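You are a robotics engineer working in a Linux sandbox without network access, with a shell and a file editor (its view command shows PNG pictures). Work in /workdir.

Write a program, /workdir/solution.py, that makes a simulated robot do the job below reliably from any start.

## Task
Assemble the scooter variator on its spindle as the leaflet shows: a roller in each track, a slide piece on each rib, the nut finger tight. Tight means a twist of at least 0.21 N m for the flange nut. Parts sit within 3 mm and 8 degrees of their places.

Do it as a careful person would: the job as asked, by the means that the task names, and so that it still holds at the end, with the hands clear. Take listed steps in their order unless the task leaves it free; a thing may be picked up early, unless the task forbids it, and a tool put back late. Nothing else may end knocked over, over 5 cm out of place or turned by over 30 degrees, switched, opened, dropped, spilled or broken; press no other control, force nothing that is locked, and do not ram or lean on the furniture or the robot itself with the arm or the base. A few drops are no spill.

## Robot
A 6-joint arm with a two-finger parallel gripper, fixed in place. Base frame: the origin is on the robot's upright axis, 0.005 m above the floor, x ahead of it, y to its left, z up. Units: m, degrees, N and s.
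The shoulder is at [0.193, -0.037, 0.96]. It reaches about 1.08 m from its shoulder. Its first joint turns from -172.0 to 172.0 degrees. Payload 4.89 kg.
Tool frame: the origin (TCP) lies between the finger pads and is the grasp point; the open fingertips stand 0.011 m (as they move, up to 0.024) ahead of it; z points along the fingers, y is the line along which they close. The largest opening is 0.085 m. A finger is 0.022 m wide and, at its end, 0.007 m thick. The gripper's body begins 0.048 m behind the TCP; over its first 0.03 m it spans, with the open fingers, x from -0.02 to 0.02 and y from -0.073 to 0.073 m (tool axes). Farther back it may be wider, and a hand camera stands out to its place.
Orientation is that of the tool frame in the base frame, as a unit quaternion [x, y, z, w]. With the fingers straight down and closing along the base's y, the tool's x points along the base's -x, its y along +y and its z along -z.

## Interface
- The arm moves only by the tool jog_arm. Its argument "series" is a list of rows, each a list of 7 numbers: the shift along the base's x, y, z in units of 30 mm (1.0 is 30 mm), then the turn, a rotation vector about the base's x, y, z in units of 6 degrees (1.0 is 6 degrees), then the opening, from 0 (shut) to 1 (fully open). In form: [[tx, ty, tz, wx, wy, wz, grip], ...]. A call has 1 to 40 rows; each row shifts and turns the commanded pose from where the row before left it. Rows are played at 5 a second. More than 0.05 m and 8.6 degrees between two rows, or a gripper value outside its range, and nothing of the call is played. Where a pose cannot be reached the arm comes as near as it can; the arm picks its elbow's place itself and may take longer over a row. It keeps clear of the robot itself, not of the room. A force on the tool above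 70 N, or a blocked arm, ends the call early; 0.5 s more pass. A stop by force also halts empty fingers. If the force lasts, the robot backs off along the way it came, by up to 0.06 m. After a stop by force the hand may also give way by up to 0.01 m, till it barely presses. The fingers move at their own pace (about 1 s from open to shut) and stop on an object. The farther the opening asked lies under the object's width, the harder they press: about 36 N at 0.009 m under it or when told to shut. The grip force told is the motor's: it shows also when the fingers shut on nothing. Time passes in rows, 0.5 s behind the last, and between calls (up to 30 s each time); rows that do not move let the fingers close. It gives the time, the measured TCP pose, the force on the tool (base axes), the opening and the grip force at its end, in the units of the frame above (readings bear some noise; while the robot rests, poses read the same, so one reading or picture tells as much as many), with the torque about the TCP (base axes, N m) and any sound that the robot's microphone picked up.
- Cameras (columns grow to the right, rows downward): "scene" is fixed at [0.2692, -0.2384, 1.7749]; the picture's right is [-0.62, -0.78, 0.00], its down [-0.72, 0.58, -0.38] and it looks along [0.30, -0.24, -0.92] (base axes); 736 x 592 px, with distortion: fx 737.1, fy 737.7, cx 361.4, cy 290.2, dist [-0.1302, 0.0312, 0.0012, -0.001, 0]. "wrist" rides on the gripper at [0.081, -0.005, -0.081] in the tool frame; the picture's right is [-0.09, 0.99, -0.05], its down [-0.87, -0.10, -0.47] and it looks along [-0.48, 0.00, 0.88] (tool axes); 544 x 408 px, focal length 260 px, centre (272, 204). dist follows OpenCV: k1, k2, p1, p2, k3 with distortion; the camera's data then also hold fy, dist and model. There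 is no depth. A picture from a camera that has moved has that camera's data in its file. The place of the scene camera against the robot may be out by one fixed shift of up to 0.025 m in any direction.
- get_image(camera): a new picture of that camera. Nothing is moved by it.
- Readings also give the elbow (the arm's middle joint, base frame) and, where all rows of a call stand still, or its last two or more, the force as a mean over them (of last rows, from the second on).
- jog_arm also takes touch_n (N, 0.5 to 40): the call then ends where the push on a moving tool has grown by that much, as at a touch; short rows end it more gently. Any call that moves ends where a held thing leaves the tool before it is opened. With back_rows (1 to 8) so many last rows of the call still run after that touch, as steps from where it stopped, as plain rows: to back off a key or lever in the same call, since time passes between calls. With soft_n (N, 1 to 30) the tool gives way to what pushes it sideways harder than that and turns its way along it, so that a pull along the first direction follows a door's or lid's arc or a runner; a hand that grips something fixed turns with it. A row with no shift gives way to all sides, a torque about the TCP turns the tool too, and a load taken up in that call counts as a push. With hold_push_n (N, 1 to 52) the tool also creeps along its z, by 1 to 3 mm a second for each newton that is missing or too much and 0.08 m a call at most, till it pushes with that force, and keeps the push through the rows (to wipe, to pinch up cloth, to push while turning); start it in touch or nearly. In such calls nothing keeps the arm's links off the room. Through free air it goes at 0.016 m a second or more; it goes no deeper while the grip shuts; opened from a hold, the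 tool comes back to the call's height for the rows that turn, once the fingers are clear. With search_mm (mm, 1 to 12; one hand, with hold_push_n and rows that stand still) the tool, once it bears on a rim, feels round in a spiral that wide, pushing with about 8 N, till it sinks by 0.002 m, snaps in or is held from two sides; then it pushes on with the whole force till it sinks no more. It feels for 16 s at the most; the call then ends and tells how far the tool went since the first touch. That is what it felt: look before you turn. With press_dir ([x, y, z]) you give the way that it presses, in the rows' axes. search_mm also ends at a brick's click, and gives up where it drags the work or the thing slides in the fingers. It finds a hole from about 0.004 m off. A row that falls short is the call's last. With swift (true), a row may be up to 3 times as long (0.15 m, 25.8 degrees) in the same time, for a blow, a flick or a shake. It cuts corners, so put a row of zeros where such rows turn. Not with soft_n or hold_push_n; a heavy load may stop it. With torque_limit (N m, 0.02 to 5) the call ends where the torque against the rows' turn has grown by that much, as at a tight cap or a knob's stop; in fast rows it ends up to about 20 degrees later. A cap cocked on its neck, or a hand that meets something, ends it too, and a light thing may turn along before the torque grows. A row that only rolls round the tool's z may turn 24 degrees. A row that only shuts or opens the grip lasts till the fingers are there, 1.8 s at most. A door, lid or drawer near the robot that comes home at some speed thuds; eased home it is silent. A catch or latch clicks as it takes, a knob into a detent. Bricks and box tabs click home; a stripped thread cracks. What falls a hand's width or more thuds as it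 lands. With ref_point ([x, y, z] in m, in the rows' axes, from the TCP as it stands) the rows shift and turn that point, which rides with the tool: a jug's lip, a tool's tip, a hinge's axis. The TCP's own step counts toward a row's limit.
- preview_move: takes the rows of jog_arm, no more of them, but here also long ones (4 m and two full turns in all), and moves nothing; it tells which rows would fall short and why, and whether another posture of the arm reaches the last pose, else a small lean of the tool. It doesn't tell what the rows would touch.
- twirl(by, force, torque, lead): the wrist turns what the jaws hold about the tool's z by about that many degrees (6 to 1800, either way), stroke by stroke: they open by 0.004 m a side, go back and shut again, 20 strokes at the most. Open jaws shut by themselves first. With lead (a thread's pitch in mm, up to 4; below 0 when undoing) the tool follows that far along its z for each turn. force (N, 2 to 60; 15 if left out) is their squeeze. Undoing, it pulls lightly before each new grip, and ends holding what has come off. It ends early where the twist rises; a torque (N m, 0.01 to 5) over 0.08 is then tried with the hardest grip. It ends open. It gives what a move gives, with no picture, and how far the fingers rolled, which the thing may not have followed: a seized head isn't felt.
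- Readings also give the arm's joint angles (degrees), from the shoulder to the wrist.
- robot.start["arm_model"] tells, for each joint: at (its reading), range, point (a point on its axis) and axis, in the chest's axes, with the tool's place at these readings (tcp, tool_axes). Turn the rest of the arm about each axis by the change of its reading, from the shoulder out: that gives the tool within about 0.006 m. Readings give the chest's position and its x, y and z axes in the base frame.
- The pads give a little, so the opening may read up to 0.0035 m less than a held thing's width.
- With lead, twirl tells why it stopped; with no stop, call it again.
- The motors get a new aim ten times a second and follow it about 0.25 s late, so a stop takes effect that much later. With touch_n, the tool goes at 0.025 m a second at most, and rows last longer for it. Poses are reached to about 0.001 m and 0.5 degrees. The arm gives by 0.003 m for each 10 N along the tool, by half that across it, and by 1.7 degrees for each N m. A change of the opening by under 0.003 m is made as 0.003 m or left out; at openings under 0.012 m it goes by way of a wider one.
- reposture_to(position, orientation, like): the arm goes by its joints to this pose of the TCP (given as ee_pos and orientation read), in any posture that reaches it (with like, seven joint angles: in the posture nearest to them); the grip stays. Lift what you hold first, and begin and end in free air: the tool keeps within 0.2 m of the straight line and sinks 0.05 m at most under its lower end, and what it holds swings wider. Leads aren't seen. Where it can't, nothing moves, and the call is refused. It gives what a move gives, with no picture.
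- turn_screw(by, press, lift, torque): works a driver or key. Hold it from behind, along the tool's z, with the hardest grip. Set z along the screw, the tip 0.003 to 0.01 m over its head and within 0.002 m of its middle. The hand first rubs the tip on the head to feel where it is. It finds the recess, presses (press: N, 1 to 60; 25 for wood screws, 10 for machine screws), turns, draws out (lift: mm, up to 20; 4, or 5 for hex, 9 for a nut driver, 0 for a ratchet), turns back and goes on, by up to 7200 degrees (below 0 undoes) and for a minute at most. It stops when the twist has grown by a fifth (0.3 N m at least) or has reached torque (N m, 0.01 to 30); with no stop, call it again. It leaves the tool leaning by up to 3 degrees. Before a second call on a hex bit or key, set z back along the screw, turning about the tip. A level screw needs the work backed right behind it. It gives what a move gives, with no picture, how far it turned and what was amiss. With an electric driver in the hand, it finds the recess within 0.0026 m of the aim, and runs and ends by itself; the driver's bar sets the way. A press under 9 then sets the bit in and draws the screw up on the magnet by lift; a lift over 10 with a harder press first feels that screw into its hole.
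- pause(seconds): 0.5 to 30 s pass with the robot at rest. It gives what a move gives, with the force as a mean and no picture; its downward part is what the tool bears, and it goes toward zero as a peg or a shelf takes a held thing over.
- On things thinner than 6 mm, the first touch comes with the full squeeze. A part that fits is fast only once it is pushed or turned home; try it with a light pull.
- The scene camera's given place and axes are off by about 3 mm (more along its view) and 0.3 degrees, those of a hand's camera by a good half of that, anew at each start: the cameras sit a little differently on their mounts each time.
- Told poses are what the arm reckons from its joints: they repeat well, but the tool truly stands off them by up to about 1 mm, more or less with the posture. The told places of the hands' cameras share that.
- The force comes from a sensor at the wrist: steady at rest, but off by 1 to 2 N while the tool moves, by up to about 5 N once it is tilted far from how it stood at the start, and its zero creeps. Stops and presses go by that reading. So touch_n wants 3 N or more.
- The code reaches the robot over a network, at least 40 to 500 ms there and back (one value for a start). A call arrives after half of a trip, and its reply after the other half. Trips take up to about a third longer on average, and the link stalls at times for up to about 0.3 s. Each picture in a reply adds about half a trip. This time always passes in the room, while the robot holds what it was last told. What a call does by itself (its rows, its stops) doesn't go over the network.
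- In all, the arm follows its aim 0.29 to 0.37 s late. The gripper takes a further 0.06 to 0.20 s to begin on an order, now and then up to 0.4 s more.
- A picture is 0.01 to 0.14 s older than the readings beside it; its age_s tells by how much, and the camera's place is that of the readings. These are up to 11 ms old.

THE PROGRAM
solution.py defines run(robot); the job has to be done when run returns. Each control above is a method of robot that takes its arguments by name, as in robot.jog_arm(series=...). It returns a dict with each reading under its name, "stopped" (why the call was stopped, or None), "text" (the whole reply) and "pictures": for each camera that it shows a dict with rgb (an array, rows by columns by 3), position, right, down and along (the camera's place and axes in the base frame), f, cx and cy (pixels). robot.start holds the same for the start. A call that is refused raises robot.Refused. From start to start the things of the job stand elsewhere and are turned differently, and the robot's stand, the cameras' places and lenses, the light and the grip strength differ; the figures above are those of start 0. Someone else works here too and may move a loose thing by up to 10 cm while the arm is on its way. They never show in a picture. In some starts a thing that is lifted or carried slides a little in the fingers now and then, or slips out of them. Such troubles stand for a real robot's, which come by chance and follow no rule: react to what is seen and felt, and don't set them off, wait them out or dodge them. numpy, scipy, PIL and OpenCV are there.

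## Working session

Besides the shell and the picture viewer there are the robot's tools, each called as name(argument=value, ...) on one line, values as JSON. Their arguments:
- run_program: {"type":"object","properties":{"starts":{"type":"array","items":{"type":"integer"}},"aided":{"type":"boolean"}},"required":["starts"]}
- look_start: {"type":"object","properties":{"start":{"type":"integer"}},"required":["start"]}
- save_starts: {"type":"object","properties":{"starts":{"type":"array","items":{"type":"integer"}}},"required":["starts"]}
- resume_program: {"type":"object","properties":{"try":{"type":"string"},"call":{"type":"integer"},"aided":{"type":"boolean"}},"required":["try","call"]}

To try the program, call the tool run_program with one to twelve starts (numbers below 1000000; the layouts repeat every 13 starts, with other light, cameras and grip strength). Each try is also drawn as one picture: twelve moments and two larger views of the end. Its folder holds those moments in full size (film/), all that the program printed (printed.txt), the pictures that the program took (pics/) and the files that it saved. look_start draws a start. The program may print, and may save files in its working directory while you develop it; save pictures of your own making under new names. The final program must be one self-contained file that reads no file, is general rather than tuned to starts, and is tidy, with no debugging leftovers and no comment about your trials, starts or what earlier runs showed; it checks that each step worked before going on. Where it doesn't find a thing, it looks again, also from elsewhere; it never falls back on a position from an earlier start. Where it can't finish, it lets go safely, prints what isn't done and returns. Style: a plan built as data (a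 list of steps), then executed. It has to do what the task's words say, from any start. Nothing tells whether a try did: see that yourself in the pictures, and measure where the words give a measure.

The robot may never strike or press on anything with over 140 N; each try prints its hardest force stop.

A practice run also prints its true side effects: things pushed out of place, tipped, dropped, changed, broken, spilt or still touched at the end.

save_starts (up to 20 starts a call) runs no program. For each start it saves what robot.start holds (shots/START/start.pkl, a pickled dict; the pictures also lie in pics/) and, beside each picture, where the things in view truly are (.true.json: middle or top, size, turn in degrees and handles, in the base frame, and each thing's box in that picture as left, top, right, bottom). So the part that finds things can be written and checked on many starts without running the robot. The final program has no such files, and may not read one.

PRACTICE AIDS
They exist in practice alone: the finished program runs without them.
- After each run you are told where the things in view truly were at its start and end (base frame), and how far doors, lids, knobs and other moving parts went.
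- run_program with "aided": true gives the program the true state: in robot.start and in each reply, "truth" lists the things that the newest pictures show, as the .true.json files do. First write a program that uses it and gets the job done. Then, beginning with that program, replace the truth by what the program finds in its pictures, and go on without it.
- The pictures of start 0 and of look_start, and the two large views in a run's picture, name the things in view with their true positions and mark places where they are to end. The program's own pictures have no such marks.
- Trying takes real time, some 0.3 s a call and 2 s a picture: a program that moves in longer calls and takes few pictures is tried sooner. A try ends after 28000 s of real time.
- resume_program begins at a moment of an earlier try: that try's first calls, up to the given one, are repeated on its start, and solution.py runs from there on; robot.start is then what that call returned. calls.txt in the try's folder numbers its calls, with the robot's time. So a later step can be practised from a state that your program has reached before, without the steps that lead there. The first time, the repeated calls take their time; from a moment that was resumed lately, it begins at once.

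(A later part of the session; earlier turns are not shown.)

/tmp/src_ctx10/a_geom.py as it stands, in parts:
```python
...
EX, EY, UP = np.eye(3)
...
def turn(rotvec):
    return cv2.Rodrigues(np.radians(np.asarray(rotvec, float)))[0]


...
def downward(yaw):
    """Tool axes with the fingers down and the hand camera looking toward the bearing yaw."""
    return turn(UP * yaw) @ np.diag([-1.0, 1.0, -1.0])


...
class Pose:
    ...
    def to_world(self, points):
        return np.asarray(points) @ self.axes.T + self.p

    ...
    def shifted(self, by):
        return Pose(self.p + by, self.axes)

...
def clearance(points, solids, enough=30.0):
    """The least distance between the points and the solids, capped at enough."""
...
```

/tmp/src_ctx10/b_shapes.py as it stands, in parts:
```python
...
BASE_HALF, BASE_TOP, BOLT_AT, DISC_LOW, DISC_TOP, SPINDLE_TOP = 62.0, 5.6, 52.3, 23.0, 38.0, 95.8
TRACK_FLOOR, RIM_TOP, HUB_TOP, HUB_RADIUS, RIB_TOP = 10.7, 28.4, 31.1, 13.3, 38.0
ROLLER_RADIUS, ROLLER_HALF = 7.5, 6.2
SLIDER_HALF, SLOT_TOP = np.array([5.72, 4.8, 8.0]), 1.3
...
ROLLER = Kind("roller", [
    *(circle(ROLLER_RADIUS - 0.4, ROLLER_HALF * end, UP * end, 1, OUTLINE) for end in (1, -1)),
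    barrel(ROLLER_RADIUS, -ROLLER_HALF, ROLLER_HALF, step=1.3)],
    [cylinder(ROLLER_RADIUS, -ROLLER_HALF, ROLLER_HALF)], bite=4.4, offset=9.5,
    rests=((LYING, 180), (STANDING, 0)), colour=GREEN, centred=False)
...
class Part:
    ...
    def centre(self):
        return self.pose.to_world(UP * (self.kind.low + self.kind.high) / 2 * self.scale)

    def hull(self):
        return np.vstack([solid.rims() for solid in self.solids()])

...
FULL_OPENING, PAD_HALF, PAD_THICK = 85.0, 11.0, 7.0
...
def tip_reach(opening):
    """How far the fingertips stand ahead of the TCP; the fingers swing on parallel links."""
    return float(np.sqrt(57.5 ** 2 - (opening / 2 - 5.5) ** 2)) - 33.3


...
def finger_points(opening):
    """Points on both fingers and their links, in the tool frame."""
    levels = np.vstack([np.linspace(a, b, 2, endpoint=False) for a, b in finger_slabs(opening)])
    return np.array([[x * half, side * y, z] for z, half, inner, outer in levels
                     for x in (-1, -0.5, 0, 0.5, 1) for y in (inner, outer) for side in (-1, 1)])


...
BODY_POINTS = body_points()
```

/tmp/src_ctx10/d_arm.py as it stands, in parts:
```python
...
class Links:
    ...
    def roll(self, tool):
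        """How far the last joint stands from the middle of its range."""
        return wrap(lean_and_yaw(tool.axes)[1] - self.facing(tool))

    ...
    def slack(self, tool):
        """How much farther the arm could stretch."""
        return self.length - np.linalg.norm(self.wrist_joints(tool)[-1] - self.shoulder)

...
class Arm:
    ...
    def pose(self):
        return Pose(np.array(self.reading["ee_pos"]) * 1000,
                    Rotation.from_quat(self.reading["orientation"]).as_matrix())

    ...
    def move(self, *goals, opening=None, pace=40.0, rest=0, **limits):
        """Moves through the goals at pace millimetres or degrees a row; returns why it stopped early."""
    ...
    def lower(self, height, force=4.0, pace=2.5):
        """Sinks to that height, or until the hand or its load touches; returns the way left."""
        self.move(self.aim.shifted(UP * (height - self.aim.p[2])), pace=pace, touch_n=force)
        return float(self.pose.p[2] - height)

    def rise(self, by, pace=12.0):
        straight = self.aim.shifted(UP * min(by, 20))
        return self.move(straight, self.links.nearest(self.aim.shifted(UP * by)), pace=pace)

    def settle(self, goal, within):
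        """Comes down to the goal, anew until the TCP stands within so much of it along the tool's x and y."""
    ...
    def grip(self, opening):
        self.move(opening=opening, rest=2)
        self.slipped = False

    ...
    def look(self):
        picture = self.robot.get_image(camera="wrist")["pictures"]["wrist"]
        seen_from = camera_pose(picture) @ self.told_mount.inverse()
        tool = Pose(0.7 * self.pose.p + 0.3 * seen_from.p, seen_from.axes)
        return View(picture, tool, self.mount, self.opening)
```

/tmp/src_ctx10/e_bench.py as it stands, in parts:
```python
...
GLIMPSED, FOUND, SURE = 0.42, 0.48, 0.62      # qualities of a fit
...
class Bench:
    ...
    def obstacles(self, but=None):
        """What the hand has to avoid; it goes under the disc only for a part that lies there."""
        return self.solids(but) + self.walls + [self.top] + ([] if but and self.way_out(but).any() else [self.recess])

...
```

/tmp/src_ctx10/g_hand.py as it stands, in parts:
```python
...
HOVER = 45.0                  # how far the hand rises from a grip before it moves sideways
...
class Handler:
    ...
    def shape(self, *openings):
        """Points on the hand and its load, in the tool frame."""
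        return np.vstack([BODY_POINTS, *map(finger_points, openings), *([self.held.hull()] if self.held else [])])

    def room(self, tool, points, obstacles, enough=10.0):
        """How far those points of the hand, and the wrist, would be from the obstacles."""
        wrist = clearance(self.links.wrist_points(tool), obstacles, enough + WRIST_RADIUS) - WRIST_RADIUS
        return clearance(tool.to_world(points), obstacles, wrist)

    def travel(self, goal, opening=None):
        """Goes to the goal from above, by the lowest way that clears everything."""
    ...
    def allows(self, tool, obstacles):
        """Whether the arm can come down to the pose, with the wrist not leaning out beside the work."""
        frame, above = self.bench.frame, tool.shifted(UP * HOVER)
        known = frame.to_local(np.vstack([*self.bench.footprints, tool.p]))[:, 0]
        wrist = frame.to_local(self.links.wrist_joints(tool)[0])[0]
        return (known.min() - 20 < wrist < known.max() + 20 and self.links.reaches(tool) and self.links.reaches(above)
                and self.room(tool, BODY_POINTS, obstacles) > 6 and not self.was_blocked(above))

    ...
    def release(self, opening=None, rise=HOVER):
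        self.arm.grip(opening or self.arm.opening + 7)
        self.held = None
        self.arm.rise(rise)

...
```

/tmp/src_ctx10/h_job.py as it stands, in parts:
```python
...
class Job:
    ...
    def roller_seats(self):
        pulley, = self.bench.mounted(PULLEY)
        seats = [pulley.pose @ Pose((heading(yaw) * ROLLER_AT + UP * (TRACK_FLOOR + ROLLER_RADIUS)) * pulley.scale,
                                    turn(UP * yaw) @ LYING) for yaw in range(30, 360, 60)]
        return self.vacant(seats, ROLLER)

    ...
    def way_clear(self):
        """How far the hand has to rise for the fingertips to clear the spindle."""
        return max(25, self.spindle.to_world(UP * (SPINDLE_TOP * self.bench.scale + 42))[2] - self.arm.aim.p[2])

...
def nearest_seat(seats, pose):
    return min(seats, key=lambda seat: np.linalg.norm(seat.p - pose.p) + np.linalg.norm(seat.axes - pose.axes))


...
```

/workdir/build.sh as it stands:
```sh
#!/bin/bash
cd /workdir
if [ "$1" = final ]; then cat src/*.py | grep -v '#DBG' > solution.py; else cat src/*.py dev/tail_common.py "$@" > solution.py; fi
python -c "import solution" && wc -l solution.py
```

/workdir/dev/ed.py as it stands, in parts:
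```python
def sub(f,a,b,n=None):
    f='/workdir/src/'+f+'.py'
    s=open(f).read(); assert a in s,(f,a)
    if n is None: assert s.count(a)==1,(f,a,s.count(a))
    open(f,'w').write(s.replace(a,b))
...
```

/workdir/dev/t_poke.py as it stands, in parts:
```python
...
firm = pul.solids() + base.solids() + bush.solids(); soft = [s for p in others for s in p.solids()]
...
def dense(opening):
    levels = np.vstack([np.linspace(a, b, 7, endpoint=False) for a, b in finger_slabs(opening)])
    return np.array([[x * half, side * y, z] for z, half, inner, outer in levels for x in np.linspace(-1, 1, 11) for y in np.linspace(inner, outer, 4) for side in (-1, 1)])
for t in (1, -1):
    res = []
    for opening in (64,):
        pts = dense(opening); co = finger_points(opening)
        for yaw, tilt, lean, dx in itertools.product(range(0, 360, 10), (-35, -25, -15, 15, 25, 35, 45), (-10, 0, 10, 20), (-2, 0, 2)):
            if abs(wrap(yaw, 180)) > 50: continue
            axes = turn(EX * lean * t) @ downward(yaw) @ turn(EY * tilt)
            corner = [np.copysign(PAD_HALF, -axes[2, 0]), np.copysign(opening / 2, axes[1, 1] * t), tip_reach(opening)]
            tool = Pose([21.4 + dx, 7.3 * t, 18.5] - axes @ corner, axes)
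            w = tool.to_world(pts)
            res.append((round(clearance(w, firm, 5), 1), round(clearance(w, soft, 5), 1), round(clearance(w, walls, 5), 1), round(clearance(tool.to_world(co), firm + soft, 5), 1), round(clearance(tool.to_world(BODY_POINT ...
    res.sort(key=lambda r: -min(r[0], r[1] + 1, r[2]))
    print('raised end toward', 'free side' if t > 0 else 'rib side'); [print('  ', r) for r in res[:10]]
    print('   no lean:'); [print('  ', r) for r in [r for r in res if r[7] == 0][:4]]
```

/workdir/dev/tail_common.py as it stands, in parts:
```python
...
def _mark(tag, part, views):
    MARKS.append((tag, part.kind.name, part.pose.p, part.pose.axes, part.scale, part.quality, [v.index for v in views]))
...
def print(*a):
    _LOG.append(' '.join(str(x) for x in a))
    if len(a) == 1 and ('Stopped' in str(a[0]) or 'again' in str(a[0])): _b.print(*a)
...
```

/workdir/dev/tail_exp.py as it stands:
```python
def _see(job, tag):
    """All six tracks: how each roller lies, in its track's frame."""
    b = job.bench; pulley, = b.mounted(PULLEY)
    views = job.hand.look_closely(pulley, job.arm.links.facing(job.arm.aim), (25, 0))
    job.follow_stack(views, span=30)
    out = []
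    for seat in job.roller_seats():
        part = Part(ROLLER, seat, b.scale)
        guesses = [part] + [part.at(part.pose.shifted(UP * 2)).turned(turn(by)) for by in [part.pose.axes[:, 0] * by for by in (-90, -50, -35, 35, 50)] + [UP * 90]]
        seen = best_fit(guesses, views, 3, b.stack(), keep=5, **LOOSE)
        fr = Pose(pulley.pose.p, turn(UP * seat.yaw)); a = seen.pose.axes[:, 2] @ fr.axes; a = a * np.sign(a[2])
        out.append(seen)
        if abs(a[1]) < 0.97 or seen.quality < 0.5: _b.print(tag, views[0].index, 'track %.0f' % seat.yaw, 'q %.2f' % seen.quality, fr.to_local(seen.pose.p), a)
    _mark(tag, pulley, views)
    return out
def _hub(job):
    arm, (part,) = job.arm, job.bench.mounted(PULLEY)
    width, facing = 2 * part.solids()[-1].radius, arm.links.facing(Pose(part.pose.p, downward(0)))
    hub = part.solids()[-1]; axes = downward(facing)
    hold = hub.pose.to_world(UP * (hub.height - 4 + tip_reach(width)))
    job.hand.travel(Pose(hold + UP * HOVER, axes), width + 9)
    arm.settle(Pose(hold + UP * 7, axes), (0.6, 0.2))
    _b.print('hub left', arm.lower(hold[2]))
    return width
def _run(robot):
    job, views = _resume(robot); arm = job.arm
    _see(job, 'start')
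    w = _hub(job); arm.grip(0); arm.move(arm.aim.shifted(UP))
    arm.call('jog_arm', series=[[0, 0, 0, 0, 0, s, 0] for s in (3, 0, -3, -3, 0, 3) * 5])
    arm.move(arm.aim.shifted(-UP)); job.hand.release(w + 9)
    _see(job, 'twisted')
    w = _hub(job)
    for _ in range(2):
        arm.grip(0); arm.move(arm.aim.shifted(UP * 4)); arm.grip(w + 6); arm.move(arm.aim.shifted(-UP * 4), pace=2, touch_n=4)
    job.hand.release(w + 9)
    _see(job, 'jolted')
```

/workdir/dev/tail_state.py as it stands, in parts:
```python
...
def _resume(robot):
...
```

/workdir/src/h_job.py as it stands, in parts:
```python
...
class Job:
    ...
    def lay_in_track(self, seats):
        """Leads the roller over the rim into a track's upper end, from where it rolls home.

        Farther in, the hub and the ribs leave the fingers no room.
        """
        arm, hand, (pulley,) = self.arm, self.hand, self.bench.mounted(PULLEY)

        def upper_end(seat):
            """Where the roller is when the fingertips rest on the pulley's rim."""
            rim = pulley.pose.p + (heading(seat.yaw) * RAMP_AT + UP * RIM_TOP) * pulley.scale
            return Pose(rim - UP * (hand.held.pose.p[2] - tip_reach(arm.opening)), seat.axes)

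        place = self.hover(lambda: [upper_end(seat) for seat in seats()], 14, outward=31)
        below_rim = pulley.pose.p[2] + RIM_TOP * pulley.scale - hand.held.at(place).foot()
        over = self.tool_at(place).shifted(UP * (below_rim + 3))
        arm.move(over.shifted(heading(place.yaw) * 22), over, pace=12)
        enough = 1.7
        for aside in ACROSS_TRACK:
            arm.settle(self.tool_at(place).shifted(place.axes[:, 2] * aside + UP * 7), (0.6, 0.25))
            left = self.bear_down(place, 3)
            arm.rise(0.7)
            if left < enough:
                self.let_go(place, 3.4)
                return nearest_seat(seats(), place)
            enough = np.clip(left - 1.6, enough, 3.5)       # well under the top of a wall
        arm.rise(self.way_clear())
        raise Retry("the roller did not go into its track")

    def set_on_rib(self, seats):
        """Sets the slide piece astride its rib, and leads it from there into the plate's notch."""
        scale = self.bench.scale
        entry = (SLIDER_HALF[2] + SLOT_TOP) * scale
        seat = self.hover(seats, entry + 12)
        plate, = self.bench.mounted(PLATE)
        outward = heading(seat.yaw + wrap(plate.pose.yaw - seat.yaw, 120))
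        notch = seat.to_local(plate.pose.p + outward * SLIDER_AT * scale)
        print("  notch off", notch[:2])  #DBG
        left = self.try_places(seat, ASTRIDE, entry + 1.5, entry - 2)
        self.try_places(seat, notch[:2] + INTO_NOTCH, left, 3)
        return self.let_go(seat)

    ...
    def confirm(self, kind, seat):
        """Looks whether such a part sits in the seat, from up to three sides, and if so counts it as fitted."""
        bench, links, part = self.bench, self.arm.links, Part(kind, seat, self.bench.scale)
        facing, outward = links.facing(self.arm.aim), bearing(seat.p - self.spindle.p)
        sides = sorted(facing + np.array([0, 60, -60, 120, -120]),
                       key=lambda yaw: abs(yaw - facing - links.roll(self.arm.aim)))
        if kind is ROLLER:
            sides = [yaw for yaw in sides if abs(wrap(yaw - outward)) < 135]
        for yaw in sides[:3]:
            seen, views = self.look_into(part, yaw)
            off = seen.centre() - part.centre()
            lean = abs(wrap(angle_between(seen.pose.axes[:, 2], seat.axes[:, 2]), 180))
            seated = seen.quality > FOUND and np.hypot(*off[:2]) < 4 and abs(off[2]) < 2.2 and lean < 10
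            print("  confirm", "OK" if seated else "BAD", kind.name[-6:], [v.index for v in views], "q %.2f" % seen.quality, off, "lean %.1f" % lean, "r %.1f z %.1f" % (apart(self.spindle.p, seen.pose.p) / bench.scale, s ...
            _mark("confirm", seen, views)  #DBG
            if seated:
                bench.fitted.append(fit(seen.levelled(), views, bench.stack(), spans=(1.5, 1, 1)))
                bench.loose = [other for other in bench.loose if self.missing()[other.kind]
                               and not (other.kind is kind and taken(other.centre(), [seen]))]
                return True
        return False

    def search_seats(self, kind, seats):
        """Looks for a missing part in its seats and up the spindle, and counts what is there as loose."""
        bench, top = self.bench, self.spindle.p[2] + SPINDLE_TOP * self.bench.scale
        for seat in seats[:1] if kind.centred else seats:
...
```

```bash
cd /workdir && python3 - <<'EOF'
s = open('dev/t_poke.py').read()
s = s[:s.index('for t in (1, -1):')] + '''
for t in (1, -1):
    res = []
    for opening in (32,):
        pts = dense(opening); co = finger_points(opening)
        for yaw, tilt, lean, dx in itertools.product((-10, -5, 0, 5, 10), (14, 18, 22, 26, 30), (-10, 0, 10), (-1, 0, 1, 2, 3)):
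            axes = turn(EX * tilt * t) @ turn(EY * lean) @ downward(90 + yaw)
            corner = [np.copysign(PAD_HALF, -axes[2, 0]), np.copysign(opening / 2 + 3.5, -axes[0, 1]), tip_reach(opening)]
            tool = Pose([21.4 + dx, 7.3 * t, 17.0] - axes @ corner, axes)
            w = tool.to_world(pts); w = w[w[:, 2] > 19.5]
            res.append((round(clearance(w, firm[3:], 5), 1), round(clearance(w, soft, 5), 1), round(clearance(w, walls, 5), 1), round(clearance(w, firm[:3], 5), 1), round(clearance(tool.to_world(BODY_POINTS), firm, 30)), yaw, tilt, lean, dx))
    res.sort(key=lambda r: -min(r[0], r[1] + 1, r[2] + 1))
    print('raised end toward', 'free side' if t > 0 else 'rib side'); [print('  ', r) for r in res[:4]]
    print('   plain:'); [print('  ', r) for r in [r for r in res if r[7] == 0 and r[5] == 0][:12]]
'''
open('dev/t_poke.py', 'w').write(s)
EOF
python3 dev/t_poke.py
```

```text
raised end toward free side
   (3.6, 2.7, 2.8, 1.3, 30, -10, 30, 10, 1)
   (3.4, 2.5, 2.8, 0.8, 30, -10, 26, 10, 1)
   (3.8, 2.4, 2.4, 1.0, 30, -5, 26, 10, 2)
   (3.9, 2.7, 2.4, 0.8, 30, -5, 30, 10, 2)
   plain:
   (2.6, 1.5, 1.8, 1.3, 30, 0, 22, 0, 3)
   (2.4, 1.8, 1.8, 0.9, 30, 0, 26, 0, 3)
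   (2.1, 2.2, 1.9, 1.3, 30, 0, 30, 0, 3)
   (2.4, 1.0, 1.1, 0.5, 30, 0, 18, 0, 3)
   (1.8, 0.6, 2.2, 1.3, 30, 0, 22, 0, 2)
   (1.5, 1.0, 2.3, 1.4, 30, 0, 26, 0, 2)
   (1.7, 0.3, 1.0, 0.7, 30, 0, 18, 0, 2)
   (1.2, 1.4, 2.4, 1.7, 30, 0, 30, 0, 2)
   (1.4, -0.1, 1.0, 1.0, 30, 0, 18, 0, 1)
   (0.9, 0.2, 2.5, 1.5, 30, 0, 22, 0, 1)
   (1.7, -0.2, -0.1, -0.2, 30, 0, 14, 0, 2)
   (1.2, -0.4, -0.4, -0.1, 30, 0, 14, 0, 1)
raised end toward rib side
   (1.8, 0.9, 2.4, 1.8, 30, -5, 30, 10, 2)
   (1.6, 1.0, 2.1, 1.6, 30, -5, 30, 0, 3)
   (1.8, 0.6, 2.2, 1.3, 30, 0, 22, 0, 2)
   (1.6, 1.0, 2.5, 1.2, 30, 5, 22, 0, 1)
   plain:
   (1.8, 0.6, 2.2, 1.3, 30, 0, 22, 0, 2)
   (1.5, 1.0, 2.3, 1.4, 30, 0, 26, 0, 2)
   (1.7, 0.3, 1.0, 0.7, 30, 0, 18, 0, 2)
   (1.3, 1.0, 1.1, 0.5, 30, 0, 18, 0, 3)
   (1.3, 1.5, 1.8, 1.3, 30, 0, 22, 0, 3)
   (1.3, 1.8, 1.8, 0.9, 30, 0, 26, 0, 3)
   (1.3, 2.2, 1.9, 1.3, 30, 0, 30, 0, 3)
   (1.2, 1.4, 2.4, 1.7, 30, 0, 30, 0, 2)
   (1.4, -0.1, 1.0, 1.0, 30, 0, 18, 0, 1)
   (0.9, 0.2, 2.5, 1.5, 30, 0, 22, 0, 1)
   (1.7, -0.2, -0.1, -0.2, 30, 0, 14, 0, 2)
   (1.2, -0.4, -0.4, -0.1, 30, 0, 14, 0, 1)
```

```bash
cd /workdir/dev && python3 - <<'EOF'
from ed import *
sub('b_shapes.py' if False else '../src/b_shapes.py', "TRACK_FLOOR, RIM_TOP, HUB_TOP, HUB_RADIUS, RIB_TOP = 10.7, 28.4, 31.1, 13.3, 38.0\n",
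    "RIM_TOP, HUB_TOP, HUB_RADIUS, RIB_TOP = 28.4, 31.1, 13.3, 38.0\nTRACK_FLOOR, WALL_TOP, WALL_AT = 10.7, 16.5, 7.65\n") if False else None
print(open('ed.py').read())
EOF
```

```text
def sub(f,a,b,n=None):
    f='/workdir/src/'+f+'.py'
    s=open(f).read(); assert a in s,(f,a)
    if n is None: assert s.count(a)==1,(f,a,s.count(a))
    open(f,'w').write(s.replace(a,b))
def between(f,a,b,new):
    f='/workdir/src/'+f+'.py'
    s=open(f).read(); i=s.index(a); j=s.index(b,i+1) if b else len(s)
    open(f,'w').write(s[:i]+new+s[j:])
```

```bash
cd /workdir/dev && python3 - <<'EOF'
from ed import *
sub('h_job', '''    def set_on_rib(self, seats):
''', '''    def press_level(self, roller):
        """Presses down the raised end of a roller that sits askew on the walls of its track.

        There is room for the corner of one fingertip; the other finger stays outside the rim.
        """
        arm, seat, opening = self.arm, nearest_seat(self.roller_seats(), roller.pose), 32
        outward, _, across = seat.axes.T
        across = across * np.sign(roller.pose.axes[:, 2] @ across * roller.pose.axes[2, 2])
        lean = turn(np.cross(across, UP) * 22)
        corner = seat.p + outward * 5.5 + across * 7.3 - UP * 1.7         # on top of the wall
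        at = corner + outward * opening / 2 + lean @ (across * PAD_HALF + UP * tip_reach(opening))
        tool = min((Pose(at, lean @ downward(seat.yaw + by)) for by in (90, -90)),
                   key=lambda pose: abs(arm.links.roll(pose)))
        print("  press level", "roll %.0f slack %.0f" % (arm.links.roll(tool), arm.links.slack(tool)), self.hand.allows(tool, self.bench.obstacles()))  #DBG
        if self.hand.allows(tool, self.bench.obstacles()):
            self.hand.travel(tool.shifted(UP * HOVER), opening)
            arm.settle(tool.shifted(UP * 12), 0.3)
            arm.lower(at[2] - 2)
            print("    down", (arm.pose.p - at) @ np.c_[outward, across, UP], arm.reading["ft_force"])  #DBG
            arm.move(arm.aim.shifted(UP), arm.aim.shifted(UP - 2 * across), pace=1, touch_n=3)
            print("    aside", (arm.pose.p - at) @ np.c_[outward, across, UP], arm.reading["ft_force"])  #DBG
            arm.move(tool.shifted(UP * 12), pace=3)
            arm.rise(self.way_clear())

    def set_on_rib(self, seats):
''')
sub('h_job', '''                return True
        return False
''', '''                return True
            across_track = abs(seen.pose.axes[:, 2] @ seat.axes[:, 0]) < 0.4
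            if kind is ROLLER and seen.quality > FOUND and np.linalg.norm(off) < 5 and across_track and 15 < lean < 70:
                self.press_level(seen)
        return False
''')
sub('h_job', '''            """Where the roller is when the fingertips rest on the pulley's rim."""
''', '''            """Where the roller is when it bears on the ramp, or the fingertips on the pulley's rim."""
''')
sub('h_job', "Pose(rim - UP * (hand.held.pose.p[2] - tip_reach(arm.opening)), seat.axes)", "Pose(rim - UP * min(hand.held.pose.p[2] - tip_reach(arm.opening), 3), seat.axes)")
sub('h_job', "enough = np.clip(left - 1.6, enough, 3.5)       # well under the top of a wall", "enough = min(max(left - 1.6, enough + 0.4), 3.2)       # well under the top of a wall")
EOF
cd .. && python3 - <<'EOF'
s = open('dev/tail_exp.py').read()
s = s[:s.index('def _hub')] + '''def _run(robot):
    job, views = _resume(robot); arm = job.arm
    for n in range(3):
        bad = [r for r in _see(job, 'look %d' % n) if r.quality > 0.5 and 0.25 < abs(r.pose.axes[2, 2]) < 0.94]
        if not bad or n == 2: break
        for r in bad: job.press_level(r)
'''
open('dev/tail_exp.py', 'w').write(s)
EOF
./build.sh dev/tail_state.py dev/tail_exp.py
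```

```text
2320 solution.py
```

resume_program(try="041_start143", call=391, aided=true)

```text
start 143: the program ran to its end; ended at 935 s after 53 calls; force stops 0; side effects: none; picture: runs/049_start143/film.png
truly, at the start (base frame, m): steel drive bush middle [0.586, -0.378, 0.752], turned -45.0 degrees; sliding pulley middle [0.801, -0.302, 0.754], turned -142.0 degrees; green roller middle [0.571, -0.734, 0.743], turned 92.0 degrees; green roller middle [0.581, -0.429, 0.741], turned 68.0 degrees; green roller middle [0.639, -0.581, 0.743], turned -100.0 degrees; green roller middle [0.735, -0.324, 0.743], turned 19.0 degrees; green roller middle [0.464, -0.704, 0.743], turned 125.0 degrees; green roller middle [0.693, -0.295, 0.743], turned -176.0 degrees; gold ramp plate middle [0.845, -0.398, 0.742], turned -64.0 degrees; white slide piece middle [0.737, -0.534, 0.743], turned 177.0 degrees; white slide piece middle [0.662, -0.313, 0.743], turned 65.0 degrees; white slide piece middle [0.648, -0.28, 0.743], turned -17.0 degrees; black thrust washer middle [0.513, -0.529, 0.748], turned -158.0 degrees; flange nut middle [0.519, -0.37, 0.741], turned -50.0 degrees
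truly, at the end (base frame, m): steel drive bush middle [0.693, -0.442, 0.79], turned -64.0 degrees; sliding pulley middle [0.693, -0.441, 0.793], turned -153.0 degrees; green roller middle [0.674, -0.429, 0.793], turned -33.0 degrees; green roller middle [0.434, -0.629, 0.743], turned -55.0 degrees; green roller middle [0.692, -0.463, 0.793], turned 87.0 degrees; green roller middle [0.713, -0.433, 0.795], turned 18.0 degrees; green roller middle [0.675, -0.452, 0.795], turned -99.0 degrees; green roller middle [0.801, -0.333, 0.743], turned 47.0 degrees; gold ramp plate middle [0.845, -0.398, 0.742], turned -64.0 degrees; white slide piece middle [0.737, -0.534, 0.743], turned 177.0 degrees; white slide piece middle [0.662, -0.313, 0.743], turned 65.0 degrees; white slide piece middle [0.648, -0.28, 0.743], turned -17.0 degrees; black thrust washer middle [0.513, -0.529, 0.748], turned -158.0 degrees; scooter variator leaflet middle [0.844, -0.647, 0.875], turned -142.0 degrees
look 0 6 track -150 q 0.75 [21.12  0.22 19.89] [ 0.01 -0.68  0.74]
look 0 6 track -30 q 0.06 [18.97 -2.38 20.28] [0.   0.64 0.77]
look 0 6 track 30 q 0.71 [21.36 -0.16 20.6 ] [0.05 0.78 0.62]
look 0 6 track 90 q 0.09 [19.8  -2.24 19.49] [-0.03 -0.65  0.76]
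look 1 8 track -150 q 0.79 [21.24  0.84 20.71] [-0.05 -0.81  0.58]
look 1 8 track -30 q 0.10 [20.23  2.52 20.16] [-1.   -0.07  0.  ]
look 1 8 track 30 q 0.72 [21.45 -1.08 21.16] [-0.03  0.88  0.47]
look 1 8 track 90 q 0.07 [17.97 -2.09 20.08] [-0.02 -0.82  0.58]
look 2 10 track -153 q 0.79 [20.99  1.15 21.9 ] [-0.03 -0.88  0.47]
look 2 10 track -33 q 0.09 [17.75  0.26 19.92] [-0.02 -0.65  0.76]
look 2 10 track 27 q 0.73 [21.39 -1.06 21.64] [-0.04  0.89  0.46]
look 2 10 track 87 q 0.07 [18.86 -2.79 19.7 ] [0.   0.64 0.77]
```

```bash
cd /workdir && cat $(ls -d runs/* | tail -1)/log.txt | cut -c1-200
```

```text
     pulley [-0.84 -0.32] -5.9 q 0.47
     pulley [-0.61 -0.22] -6.0 q 0.65
  press level roll -10 slack 81 True
    down [-0.07  0.35  4.89] [0.2, 0.5, 0.7]
    aside [-0.28 -1.28  5.79] [0.3, 0.4, 0.5]
  press level roll -16 slack 48 True
    down [ 0.05 -0.14  1.49] [0.7, 0.2, 1.8]
    aside [-0.38 -1.27  2.79] [0.0, 1.2, 1.4]
     pulley [-0.16  0.73] -6.2 q 0.67
  press level roll -10 slack 80 True
    down [ 0.23 -0.04  1.39] [0.6, 0.7, 1.7]
    aside [ 0.59 -1.46  2.19] [0.5, 0.3, 1.1]
  press level roll -16 slack 47 True
    down [ 0.06 -0.34  1.19] [0.4, 0.7, 2.2]
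    aside [-0.92 -2.2   2.69] [0.5, 1.0, 1.1]
     pulley [-0.02  0.57] -9.9 q 0.66
real 66 s, cpu 7 s
```

```bash
cd /workdir && python3 - <<'EOF'
s = open('dev/t_poke.py').read()
s = s[:s.index('for t in (1, -1):')] + '''
from scipy.optimize import differential_evolution
def pose_of(v, roller):
    yaw, tilt, lean, mx, mz = v
    axes = turn(EX * lean) @ downward(180 + yaw) @ turn(EY * tilt)
    q = (roller.hull() - roller.centre()) @ axes
    w = np.ptp(q[:, 1]); a, b = q[q[:, 1].argmax()], q[q[:, 1].argmin()]
    if abs(roller.pose.axes[0, 2]) > 0.9: a = b = np.array([3, 0, 3.5]) @ axes
    sx = -np.sign(axes[2, 0])     # side of the low corner
    x = sx * (max(sx * a[0], sx * b[0]) + mx - PAD_HALF); z = max(a[2], b[2]) + mz - tip_reach(w)
    return Pose(roller.centre() + axes @ [x, 0, z], axes), w
def parts(v, roller):
    tool, w = pose_of(v, roller); p = tool.to_world(dense(w + 2.6))
    return clearance(p, firm[:4], 5), clearance(p, firm[4:7], 5), clearance(p, firm[7:], 5), clearance(p, soft, 5), clearance(p, walls, 5), clearance(tool.to_world(BODY_POINTS), firm, 30)
for name, ax in (('raised to free', turn(-EX * 45)), ('raised to rib', turn(EX * 45)), ('crosswise', turn(EY * 90))):
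    roller = Part(ROLLER, Pose([21.3, 0, 19.8], ax), 1.0)
    for top in (35, 48, 60):
        r = differential_evolution(lambda v: -min(np.add(parts(v, roller), [1, 0, 0, 1, 0, 0])), [(-25, 25), (10, top), (-20, 20), (1, 4), (1, 3)], seed=0, maxiter=14, popsize=8, polish=False)
        print(name, 'yaw tilt lean mx mz', r.x.round(1), 'floor rib hub rollers walls body', np.round(parts(r.x, roller), 1))
'''
open('dev/t_pinch.py', 'w').write(s)
EOF
time python3 dev/t_pinch.py
```

```text
raised to free yaw tilt lean mx mz [-0.1 31.6 -7.5  1.2  1.1] floor rib hub rollers walls body [-0.6 -0.6  0.1 -1.7  0.3 30. ]
raised to free yaw tilt lean mx mz [-0.3 29.8 -7.8  1.2  1.4] floor rib hub rollers walls body [-0.9 -0.8 -0.  -1.8  0.4 30. ]
raised to free yaw tilt lean mx mz [-2.1 28.2 -8.   1.9  1.3] floor rib hub rollers walls body [-1.1 -0.8 -0.5 -1.7  0.4 30. ]
raised to rib yaw tilt lean mx mz [ 9.2 22.6 -0.2  1.1  2.5] floor rib hub rollers walls body [-1.1 -1.2  1.7 -2.  -0.3 30. ]
raised to rib yaw tilt lean mx mz [-4.5 35.1  4.2  1.2  2.4] floor rib hub rollers walls body [-0.3 -1.1  2.  -1.8 -0.  30. ]
raised to rib yaw tilt lean mx mz [ 0.1 37.4 -6.2  1.4  1.2] floor rib hub rollers walls body [-1.8 -0.8  0.8 -1.9  0.5 30. ]
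crosswise yaw tilt lean mx mz [  7.7  23.6 -14.9   1.5   1.2] floor rib hub rollers walls body [-1.1  0.  -0.1  0.2  1.7 30. ]
crosswise yaw tilt lean mx mz [-2.3 46.9 -2.1  3.9  1.1] floor rib hub rollers walls body [ 2.5  0.2  0.8  0.2  4.  30. ]
crosswise yaw tilt lean mx mz [-1.7 49.5 -2.1  2.6  1.2] floor rib hub rollers walls body [ 2.5  0.5  1.   0.8  4.3 30. ]
real	0m58.625s
user	0m58.683s
sys	0m0.044s
```

```bash
cd /workdir/dev && python3 - <<'EOF'
from ed import *
sub('h_job', '''            arm.move(arm.aim.shifted(UP), arm.aim.shifted(UP - 2 * across), pace=1, touch_n=3)
''', '''            arm.lower(at[2] - 2)
            print("    down", (arm.pose.p - at) @ np.c_[outward, across, UP], arm.reading["ft_force"])  #DBG
            rubbing = [arm.aim.shifted(0.8 * UP - 0.4 * n * across + 1.5 * (-1) ** n * outward) for n in range(8)]
            arm.move(arm.aim.shifted(0.8 * UP), *rubbing, pace=1.6, touch_n=8)
''')
EOF
cd ..; ./build.sh dev/tail_state.py dev/tail_exp.py
```

```text
2323 solution.py
```

resume_program(try="041_start143", call=391, aided=true)

```text
start 143: the program ran to its end; ended at 944 s after 54 calls; force stops 0; side effects: none; picture: runs/050_start143/film.png
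truly, at the start (base frame, m): steel drive bush middle [0.586, -0.378, 0.752], turned -45.0 degrees; sliding pulley middle [0.801, -0.302, 0.754], turned -142.0 degrees; green roller middle [0.571, -0.734, 0.743], turned 92.0 degrees; green roller middle [0.581, -0.429, 0.741], turned 68.0 degrees; green roller middle [0.639, -0.581, 0.743], turned -100.0 degrees; green roller middle [0.735, -0.324, 0.743], turned 19.0 degrees; green roller middle [0.464, -0.704, 0.743], turned 125.0 degrees; green roller middle [0.693, -0.295, 0.743], turned -176.0 degrees; gold ramp plate middle [0.845, -0.398, 0.742], turned -64.0 degrees; white slide piece middle [0.737, -0.534, 0.743], turned 177.0 degrees; white slide piece middle [0.662, -0.313, 0.743], turned 65.0 degrees; white slide piece middle [0.648, -0.28, 0.743], turned -17.0 degrees; black thrust washer middle [0.513, -0.529, 0.748], turned -158.0 degrees; flange nut middle [0.519, -0.37, 0.741], turned -50.0 degrees
truly, at the end (base frame, m): steel drive bush middle [0.693, -0.442, 0.79], turned -70.0 degrees; sliding pulley middle [0.693, -0.441, 0.793], turned -160.0 degrees; green roller middle [0.677, -0.428, 0.793], turned -39.0 degrees; green roller middle [0.434, -0.629, 0.743], turned -55.0 degrees; green roller middle [0.69, -0.463, 0.793], turned 80.0 degrees; green roller middle [0.713, -0.436, 0.795], turned 27.0 degrees; green roller middle [0.674, -0.45, 0.795], turned -103.0 degrees; green roller middle [0.801, -0.333, 0.743], turned 47.0 degrees; gold ramp plate middle [0.845, -0.398, 0.742], turned -64.0 degrees; white slide piece middle [0.737, -0.534, 0.743], turned 177.0 degrees; white slide piece middle [0.662, -0.313, 0.743], turned 65.0 degrees; white slide piece middle [0.648, -0.28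, 0.743], turned -17.0 degrees; black thrust washer middle [0.513, -0.529, 0.748], turned -158.0 degrees; scooter variator leaflet middle [0.844, -0.647, 0.875], turned -142.0 degrees
look 0 6 track -149 q 0.74 [21.13  0.21 19.6 ] [-0.01 -0.67  0.74]
look 0 6 track -29 q 0.05 [20.02  2.25 20.34] [-0.   -0.64  0.77]
look 0 6 track 31 q 0.70 [21.45 -0.13 20.46] [0.03 0.78 0.63]
look 0 6 track 91 q 0.09 [19.77 -2.41 20.26] [-0.01 -0.81  0.58]
look 1 8 track -153 q 0.79 [20.99  1.14 21.82] [-0.01 -0.88  0.48]
look 1 8 track -33 q 0.12 [16.96  0.29 19.42] [-0.01 -0.65  0.76]
look 1 8 track 27 q 0.72 [21.34 -0.96 21.93] [-0.04  0.89  0.46]
look 1 8 track 87 q 0.07 [19.16  3.22 20.22] [-0.    0.65  0.76]
look 2 10 track -160 q 0.80 [20.99  1.13 21.83] [-0.03 -0.89  0.45]
look 2 10 track -40 q 0.16 [18.09  0.48 19.54] [-0.   -0.64  0.77]
look 2 10 track 20 q 0.74 [21.31 -1.11 21.52] [-0.02  0.87  0.49]
look 2 10 track 80 q 0.04 [18.14 -0.36 20.98] [ 0.01 -0.63  0.77]
```

```bash
cd /workdir && cat $(ls -d runs/* | tail -1)/log.txt | cut -c1-200
```

```text
     pulley [-0.72 -0.29] -6.0 q 0.48
     pulley [-0.51 -0.15] -6.0 q 0.64
  press level roll -10 slack 81 True
    down [ 0.35 -0.43  1.29] [-0.1, 0.1, 2.2]
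    down [ 0.31 -0.56  1.29] [0.0, 0.3, 1.7]
    aside [-1.21 -2.51  2.19] [0.3, 0.5, 0.8]
  press level roll -16 slack 48 True
    down [0.12 0.29 1.69] [0.6, 0.1, 2.2]
    down [0.15 0.15 1.59] [0.8, 0.3, 1.7]
    aside [-1.63 -2.28  2.09] [0.6, 1.3, 1.2]
     pulley [0.16 0.48] -9.1 q 0.65
  press level roll -13 slack 85 True
    down [-0.39 -0.16  1.59] [0.8, 0.3, 2.7]
    down [-0.39 -0.38  1.59] [0.7, 0.4, 2.9]
    aside [-1.24 -3.08  1.89] [0.1, 0.7, 0.7]
  press level roll -19 slack 48 True
    down [0.13 0.59 1.49] [0.9, 0.2, 1.9]
    down [0.26 0.63 1.49] [0.5, 0.3, 2.0]
    aside [-1.32 -3.5   2.19] [0.6, 1.3, 1.5]
     pulley [0.29 0.5 ] -16.4 q 0.66
real 91 s, cpu 8 s
```

```bash
cd /workdir && python3 - <<'EOF'
s = open('dev/tail_exp.py').read()
s = s[:s.index('def _run')] + '''def _pinch(job, r, tilt=33, gap=1.0, mx=1.5, mz=1.5):
    arm = job.arm; seat = nearest_seat(job.roller_seats(), r.pose); outward, _, across = seat.axes.T
    lean = turn(np.cross(outward, UP) * tilt)
    axes = min((lean @ downward(seat.yaw + by) for by in (0, 180)), key=lambda a: abs(arm.links.roll(Pose(r.pose.p, a))))
    q = (r.hull() - r.centre()) @ axes; w = np.ptp(q[:, 1])
    tool = Pose(r.centre() + lean @ (outward * (PAD_HALF - mx - 0.5) + UP * (tip_reach(w) - mz - 0.7)), axes)
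    job.hand.travel(tool.shifted(UP * HOVER), w + 2 * gap); arm.grip(w + 2 * gap)
    arm.settle(tool.shifted(UP * 24), (0.5, 0.25))
    F = np.c_[outward, across, UP]
    for f in (4, 8):
        arm.lower(tool.p[2], f)
        _b.print('  down', (arm.pose.p - tool.p) @ F, arm.reading['ft_force'] @ F, arm.reading['wrist_torque'] @ F)
        if not arm.reading['stopped']: break
    _mark('down', r, [arm.look()])
    arm.rise(0.5); arm.grip(0); _b.print('  width %.1f for %.1f' % (arm.opening, w))
    arm.move(arm.aim.shifted(UP * 45), pace=3, touch_n=6); _b.print('  holds', arm.holds, '%.1f' % arm.opening, arm.reading['stopped'])
    if arm.holds:
        arm.move(Pose(job.bench.frame.to_world([170, -35, 110]), arm.aim.axes), Pose(job.bench.frame.to_world([170, -35, 55]), arm.aim.axes))
    job.hand.release(30, 60)
def _run(robot):
    job, views = _resume(robot); arm = job.arm
    for n in range(2):
        bad = [r for r in _see(job, 'look %d' % n) if r.quality > 0.5 and 0.25 < abs(r.pose.axes[2, 2]) < 0.94]
        if not bad or n == 1: break
        for r in bad: _pinch(job, r)
'''
s = s.replace("if abs(a[1]) < 0.97 or seen.quality < 0.5:", "if abs(a[1]) < 0.97 and seen.quality > 0.3:")
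open('dev/tail_exp.py', 'w').write(s)
EOF
./build.sh dev/tail_state.py dev/tail_exp.py
```

```text
2342 solution.py
```

resume_program(try="041_start143", call=391, aided=true)

```text
start 143: the program ran to its end; ended at 920 s after 49 calls; force stops 1, the hardest at 119 N; side effects: none; picture: runs/051_start143/film.png
truly, at the start (base frame, m): steel drive bush middle [0.586, -0.378, 0.752], turned -45.0 degrees; sliding pulley middle [0.801, -0.302, 0.754], turned -142.0 degrees; green roller middle [0.571, -0.734, 0.743], turned 92.0 degrees; green roller middle [0.581, -0.429, 0.741], turned 68.0 degrees; green roller middle [0.639, -0.581, 0.743], turned -100.0 degrees; green roller middle [0.735, -0.324, 0.743], turned 19.0 degrees; green roller middle [0.464, -0.704, 0.743], turned 125.0 degrees; green roller middle [0.693, -0.295, 0.743], turned -176.0 degrees; gold ramp plate middle [0.845, -0.398, 0.742], turned -64.0 degrees; white slide piece middle [0.737, -0.534, 0.743], turned 177.0 degrees; white slide piece middle [0.662, -0.313, 0.743], turned 65.0 degrees; white slide piece middle [0.648, -0.28, 0.743], turned -17.0 degrees; black thrust washer middle [0.513, -0.529, 0.748], turned -158.0 degrees; flange nut middle [0.519, -0.37, 0.741], turned -50.0 degrees
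truly, at the end (base frame, m): steel drive bush middle [0.693, -0.441, 0.79], turned -70.0 degrees; sliding pulley middle [0.693, -0.441, 0.793], turned -160.0 degrees; green roller middle [0.677, -0.428, 0.793], turned -40.0 degrees; green roller middle [0.434, -0.629, 0.743], turned -55.0 degrees; green roller middle [0.69, -0.463, 0.793], turned 80.0 degrees; green roller middle [0.714, -0.434, 0.794], turned -11.0 degrees; green roller middle [0.674, -0.449, 0.794], turned -113.0 degrees; green roller middle [0.801, -0.333, 0.743], turned 47.0 degrees; gold ramp plate middle [0.845, -0.398, 0.742], turned -64.0 degrees; white slide piece middle [0.737, -0.534, 0.743], turned 177.0 degrees; white slide piece middle [0.662, -0.313, 0.743], turned 65.0 degrees; white slide piece middle [0.648, -0.28, 0.743], turned -17.0 degrees; black thrust washer middle [0.513, -0.529, 0.748], turned -158.0 degrees; scooter variator leaflet middle [0.844, -0.647, 0.875], turned -142.0 degrees
look 0 6 track -150 q 0.76 [21.16  0.24 19.73] [-0.   -0.68  0.73]
look 0 6 track 30 q 0.72 [21.64 -0.2  19.63] [-0.    0.68  0.74]
  down [-0.57  0.06  9.15] [-0.86  0.08  1.1 ] [-0.01 -0.06 -0.05]
  down [-0.9  -0.37  8.85] [-0.44  0.55  1.1 ] [-0.01 -0.1  -0.06]
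  width 11.2 for 19.5
  holds True 11.2 stopped in row 3: the force on the tool changed by as much as was asked; the commanded pose now lies on the row's line, as far along as the tool got
  down [-0.19  0.13 10.25] [ 0.88 -1.1   2.5 ] [-0.16 -0.35 -0.06]
  down [-0.74  0.27  9.75] [ 1.11 -1.09  2.7 ] [-0.13 -0.37 -0.04]
  width 10.3 for 19.5
  holds True 10.3 stopped in row 3: the force on the tool changed by as much as was asked; the commanded pose now lies on the row's line, as far along as the tool got
look 1 10 track -160 q 0.76 [21.05  0.58 20.14] [-0.02 -0.69  0.72]
look 1 10 track 20 q 0.71 [22.21 -0.21 19.38] [-0.06  0.68  0.73]
```

```bash
cd /workdir && python3 - <<'EOF'
s = open('dev/tail_exp.py').read()
s = s[:s.index('def _pinch')] + '''def _press(job, r, tilt=33, swing_by=8, opening=64):
    arm = job.arm; seat = nearest_seat(job.roller_seats(), r.pose); outward, _, across = seat.axes.T
    across = across * np.sign(r.pose.axes[:, 2] @ across * r.pose.axes[2, 2])
    lean = turn(np.cross(outward, across) * swing_by) @ turn(np.cross(outward, UP) * tilt)
    corner = seat.p - outward * 1.0 + across * 7.3 - UP * 1.7
    at = corner + lean @ (outward * PAD_HALF - across * opening / 2 + UP * tip_reach(opening))
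    tool = min((Pose(at, lean @ downward(seat.yaw + by)) for by in (0, 180)), key=lambda p: abs(arm.links.roll(p)))
    F = np.c_[outward, across, UP]
    _b.print('  room', job.hand.room(tool, job.hand.shape(opening), job.bench.obstacles()), job.hand.allows(tool, job.bench.obstacles()))
    job.hand.travel(tool.shifted(UP * HOVER), opening); arm.grip(opening)
    arm.settle(tool.shifted(UP * 24), 0.3)
    for f in (4, 4):
        arm.lower(tool.p[2] - 2, f)
        _b.print('  down', (arm.pose.p - tool.p) @ F, arm.reading['ft_force'] @ F)
    _mark('down', r, [arm.look()])
    arm.move(arm.aim.shifted(0.7 * UP), arm.aim.shifted(0.7 * UP - 2.5 * across), pace=1, touch_n=5)
    _b.print('  aside', (arm.pose.p - tool.p) @ F, arm.reading['ft_force'] @ F)
    _mark('aside', r, [arm.look()])
    arm.move(tool.shifted(UP * 12), tool.shifted(UP * HOVER), pace=3, touch_n=15)
def _run(robot):
    job, views = _resume(robot); arm = job.arm
    for n in range(2):
        bad = [r for r in _see(job, 'look %d' % n) if r.quality > 0.5 and 0.25 < abs(r.pose.axes[2, 2]) < 0.94]
        if not bad or n == 1: break
        for r in bad: _press(job, r)
'''
open('dev/tail_exp.py', 'w').write(s)
EOF
./build.sh dev/tail_state.py dev/tail_exp.py
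```

```text
2342 solution.py
```

resume_program(try="041_start143", call=391, aided=true)

```text
start 143: the program ran to its end; ended at 912 s after 42 calls; force stops 0; side effects: none; picture: runs/052_start143/film.png
truly, at the start (base frame, m): steel drive bush middle [0.586, -0.378, 0.752], turned -45.0 degrees; sliding pulley middle [0.801, -0.302, 0.754], turned -142.0 degrees; green roller middle [0.571, -0.734, 0.743], turned 92.0 degrees; green roller middle [0.581, -0.429, 0.741], turned 68.0 degrees; green roller middle [0.639, -0.581, 0.743], turned -100.0 degrees; green roller middle [0.735, -0.324, 0.743], turned 19.0 degrees; green roller middle [0.464, -0.704, 0.743], turned 125.0 degrees; green roller middle [0.693, -0.295, 0.743], turned -176.0 degrees; gold ramp plate middle [0.845, -0.398, 0.742], turned -64.0 degrees; white slide piece middle [0.737, -0.534, 0.743], turned 177.0 degrees; white slide piece middle [0.662, -0.313, 0.743], turned 65.0 degrees; white slide piece middle [0.648, -0.28, 0.743], turned -17.0 degrees; black thrust washer middle [0.513, -0.529, 0.748], turned -158.0 degrees; flange nut middle [0.519, -0.37, 0.741], turned -50.0 degrees
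truly, at the end (base frame, m): steel drive bush middle [0.693, -0.441, 0.79], turned -60.0 degrees; sliding pulley middle [0.693, -0.441, 0.793], turned -150.0 degrees; green roller middle [0.675, -0.43, 0.793], turned -30.0 degrees; green roller middle [0.434, -0.629, 0.743], turned -55.0 degrees; green roller middle [0.694, -0.463, 0.793], turned 91.0 degrees; green roller middle [0.712, -0.431, 0.794], turned 15.0 degrees; green roller middle [0.675, -0.453, 0.794], turned -87.0 degrees; green roller middle [0.801, -0.333, 0.743], turned 47.0 degrees; gold ramp plate middle [0.845, -0.398, 0.742], turned -64.0 degrees; white slide piece middle [0.737, -0.534, 0.743], turned 177.0 degrees; white slide piece middle [0.662, -0.313, 0.743], turned 65.0 degrees; white slide piece middle [0.648, -0.28, 0.743], turned -17.0 degrees; black thrust washer middle [0.513, -0.529, 0.748], turned -158.0 degrees; scooter variator leaflet middle [0.844, -0.647, 0.875], turned -142.0 degrees
look 0 6 track -149 q 0.75 [21.21  0.26 19.38] [-0.   -0.67  0.74]
look 0 6 track 31 q 0.71 [21.45 -0.2  20.21] [0.03 0.77 0.63]
  room -1.5076735289987404 True
  down [ 0.37 -0.03  9.09] [ 0.77 -0.13 -0.4 ]
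  down [0.25 0.37 0.59] [ 0.04  0.72 -0.6 ]
  aside [-0.08 -0.06  1.39] [0.96 1.72 0.4 ]
  room -1.6519082102026452 True
  down [-0.1   0.28  0.79] [1.48 1.33 1.6 ]
  down [-0.57  0.67 -0.21] [1.76 1.4  2.3 ]
  aside [-0.24  0.24  0.79] [1.6  1.73 1.6 ]
look 1 12 track -149 q 0.76 [21.57  0.77 20.36] [-0.05 -0.82  0.57]
look 1 12 track 31 q 0.78 [21.48 -0.84 20.46] [-0.02  0.84  0.54]
```

```bash
cd /workdir && python3 - <<'EOF'
s = open('dev/tail_exp.py').read()
s = s.replace("tilt=33, swing_by=8, opening=64", "tilt=22, swing_by=0, opening=54").replace("seat.p - outward * 1.0 + across * 7.3", "seat.p - outward * 1.5 + across * 7.6")
s = s.replace("""    arm.move(arm.aim.shifted(0.7 * UP), arm.aim.shifted(0.7 * UP - 2.5 * across), pace=1, touch_n=5)
""", """    arm.move(arm.aim.shifted(1.0 * UP), pace=1); arm.grip(opening - 8); arm.move(rest=5); _b.print('  width %.1f' % arm.opening)
""").replace("""    arm.move(tool.shifted(UP * 12), tool""", """    arm.grip(opening); arm.move(tool.shifted(UP * 12), tool""")
open('dev/tail_exp.py', 'w').write(s)
EOF
./build.sh dev/tail_state.py dev/tail_exp.py
```

```text
2342 solution.py
```

resume_program(try="041_start143", call=391, aided=true)

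```text
start 143: the program ran to its end; ended at 918 s after 46 calls; force stops 0; side effects: none; picture: runs/053_start143/film.png
truly, at the start (base frame, m): steel drive bush middle [0.586, -0.378, 0.752], turned -45.0 degrees; sliding pulley middle [0.801, -0.302, 0.754], turned -142.0 degrees; green roller middle [0.571, -0.734, 0.743], turned 92.0 degrees; green roller middle [0.581, -0.429, 0.741], turned 68.0 degrees; green roller middle [0.639, -0.581, 0.743], turned -100.0 degrees; green roller middle [0.735, -0.324, 0.743], turned 19.0 degrees; green roller middle [0.464, -0.704, 0.743], turned 125.0 degrees; green roller middle [0.693, -0.295, 0.743], turned -176.0 degrees; gold ramp plate middle [0.845, -0.398, 0.742], turned -64.0 degrees; white slide piece middle [0.737, -0.534, 0.743], turned 177.0 degrees; white slide piece middle [0.662, -0.313, 0.743], turned 65.0 degrees; white slide piece middle [0.648, -0.28, 0.743], turned -17.0 degrees; black thrust washer middle [0.513, -0.529, 0.748], turned -158.0 degrees; flange nut middle [0.519, -0.37, 0.741], turned -50.0 degrees
truly, at the end (base frame, m): steel drive bush middle [0.693, -0.441, 0.79], turned -61.0 degrees; sliding pulley middle [0.693, -0.44, 0.793], turned -151.0 degrees; green roller middle [0.675, -0.429, 0.793], turned -30.0 degrees; green roller middle [0.434, -0.629, 0.743], turned -55.0 degrees; green roller middle [0.692, -0.463, 0.793], turned 89.0 degrees; green roller middle [0.712, -0.43, 0.793], turned 29.0 degrees; green roller middle [0.675, -0.451, 0.794], turned -84.0 degrees; green roller middle [0.801, -0.333, 0.743], turned 47.0 degrees; gold ramp plate middle [0.845, -0.398, 0.742], turned -64.0 degrees; white slide piece middle [0.737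, -0.534, 0.743], turned 177.0 degrees; white slide piece middle [0.662, -0.313, 0.743], turned 65.0 degrees; white slide piece middle [0.648, -0.28, 0.743], turned -17.0 degrees; black thrust washer middle [0.513, -0.529, 0.748], turned -158.0 degrees; scooter variator leaflet middle [0.844, -0.647, 0.875], turned -142.0 degrees
look 0 6 track -150 q 0.79 [21.12  0.27 19.47] [-0.01 -0.68  0.74]
look 0 6 track 30 q 0.72 [21.71 -0.21 19.47] [-0.    0.67  0.74]
  room 0.056463285312588596 True
  down [ 0.12 -0.22  1.06] [ 0.43  0.25 -0.3 ]
  down [ 0.03 -0.27 -1.24] [0.26 0.15 1.5 ]
  width 48.4
  aside [ 0.62  0.31 -0.24] [1.49 1.81 2.3 ]
  room 0.056477017238968585 True
  down [-0.04  0.06  1.26] [1.23 0.32 2.2 ]
  down [-0.01 -0.07  1.06] [0.94 0.61 1.6 ]
  width 47.3
  aside [0.19 0.27 2.46] [ 0.57 -0.22  2.8 ]
look 1 12 track -151 q 0.76 [21.25  0.22 19.31] [-0.02 -0.65  0.76]
```

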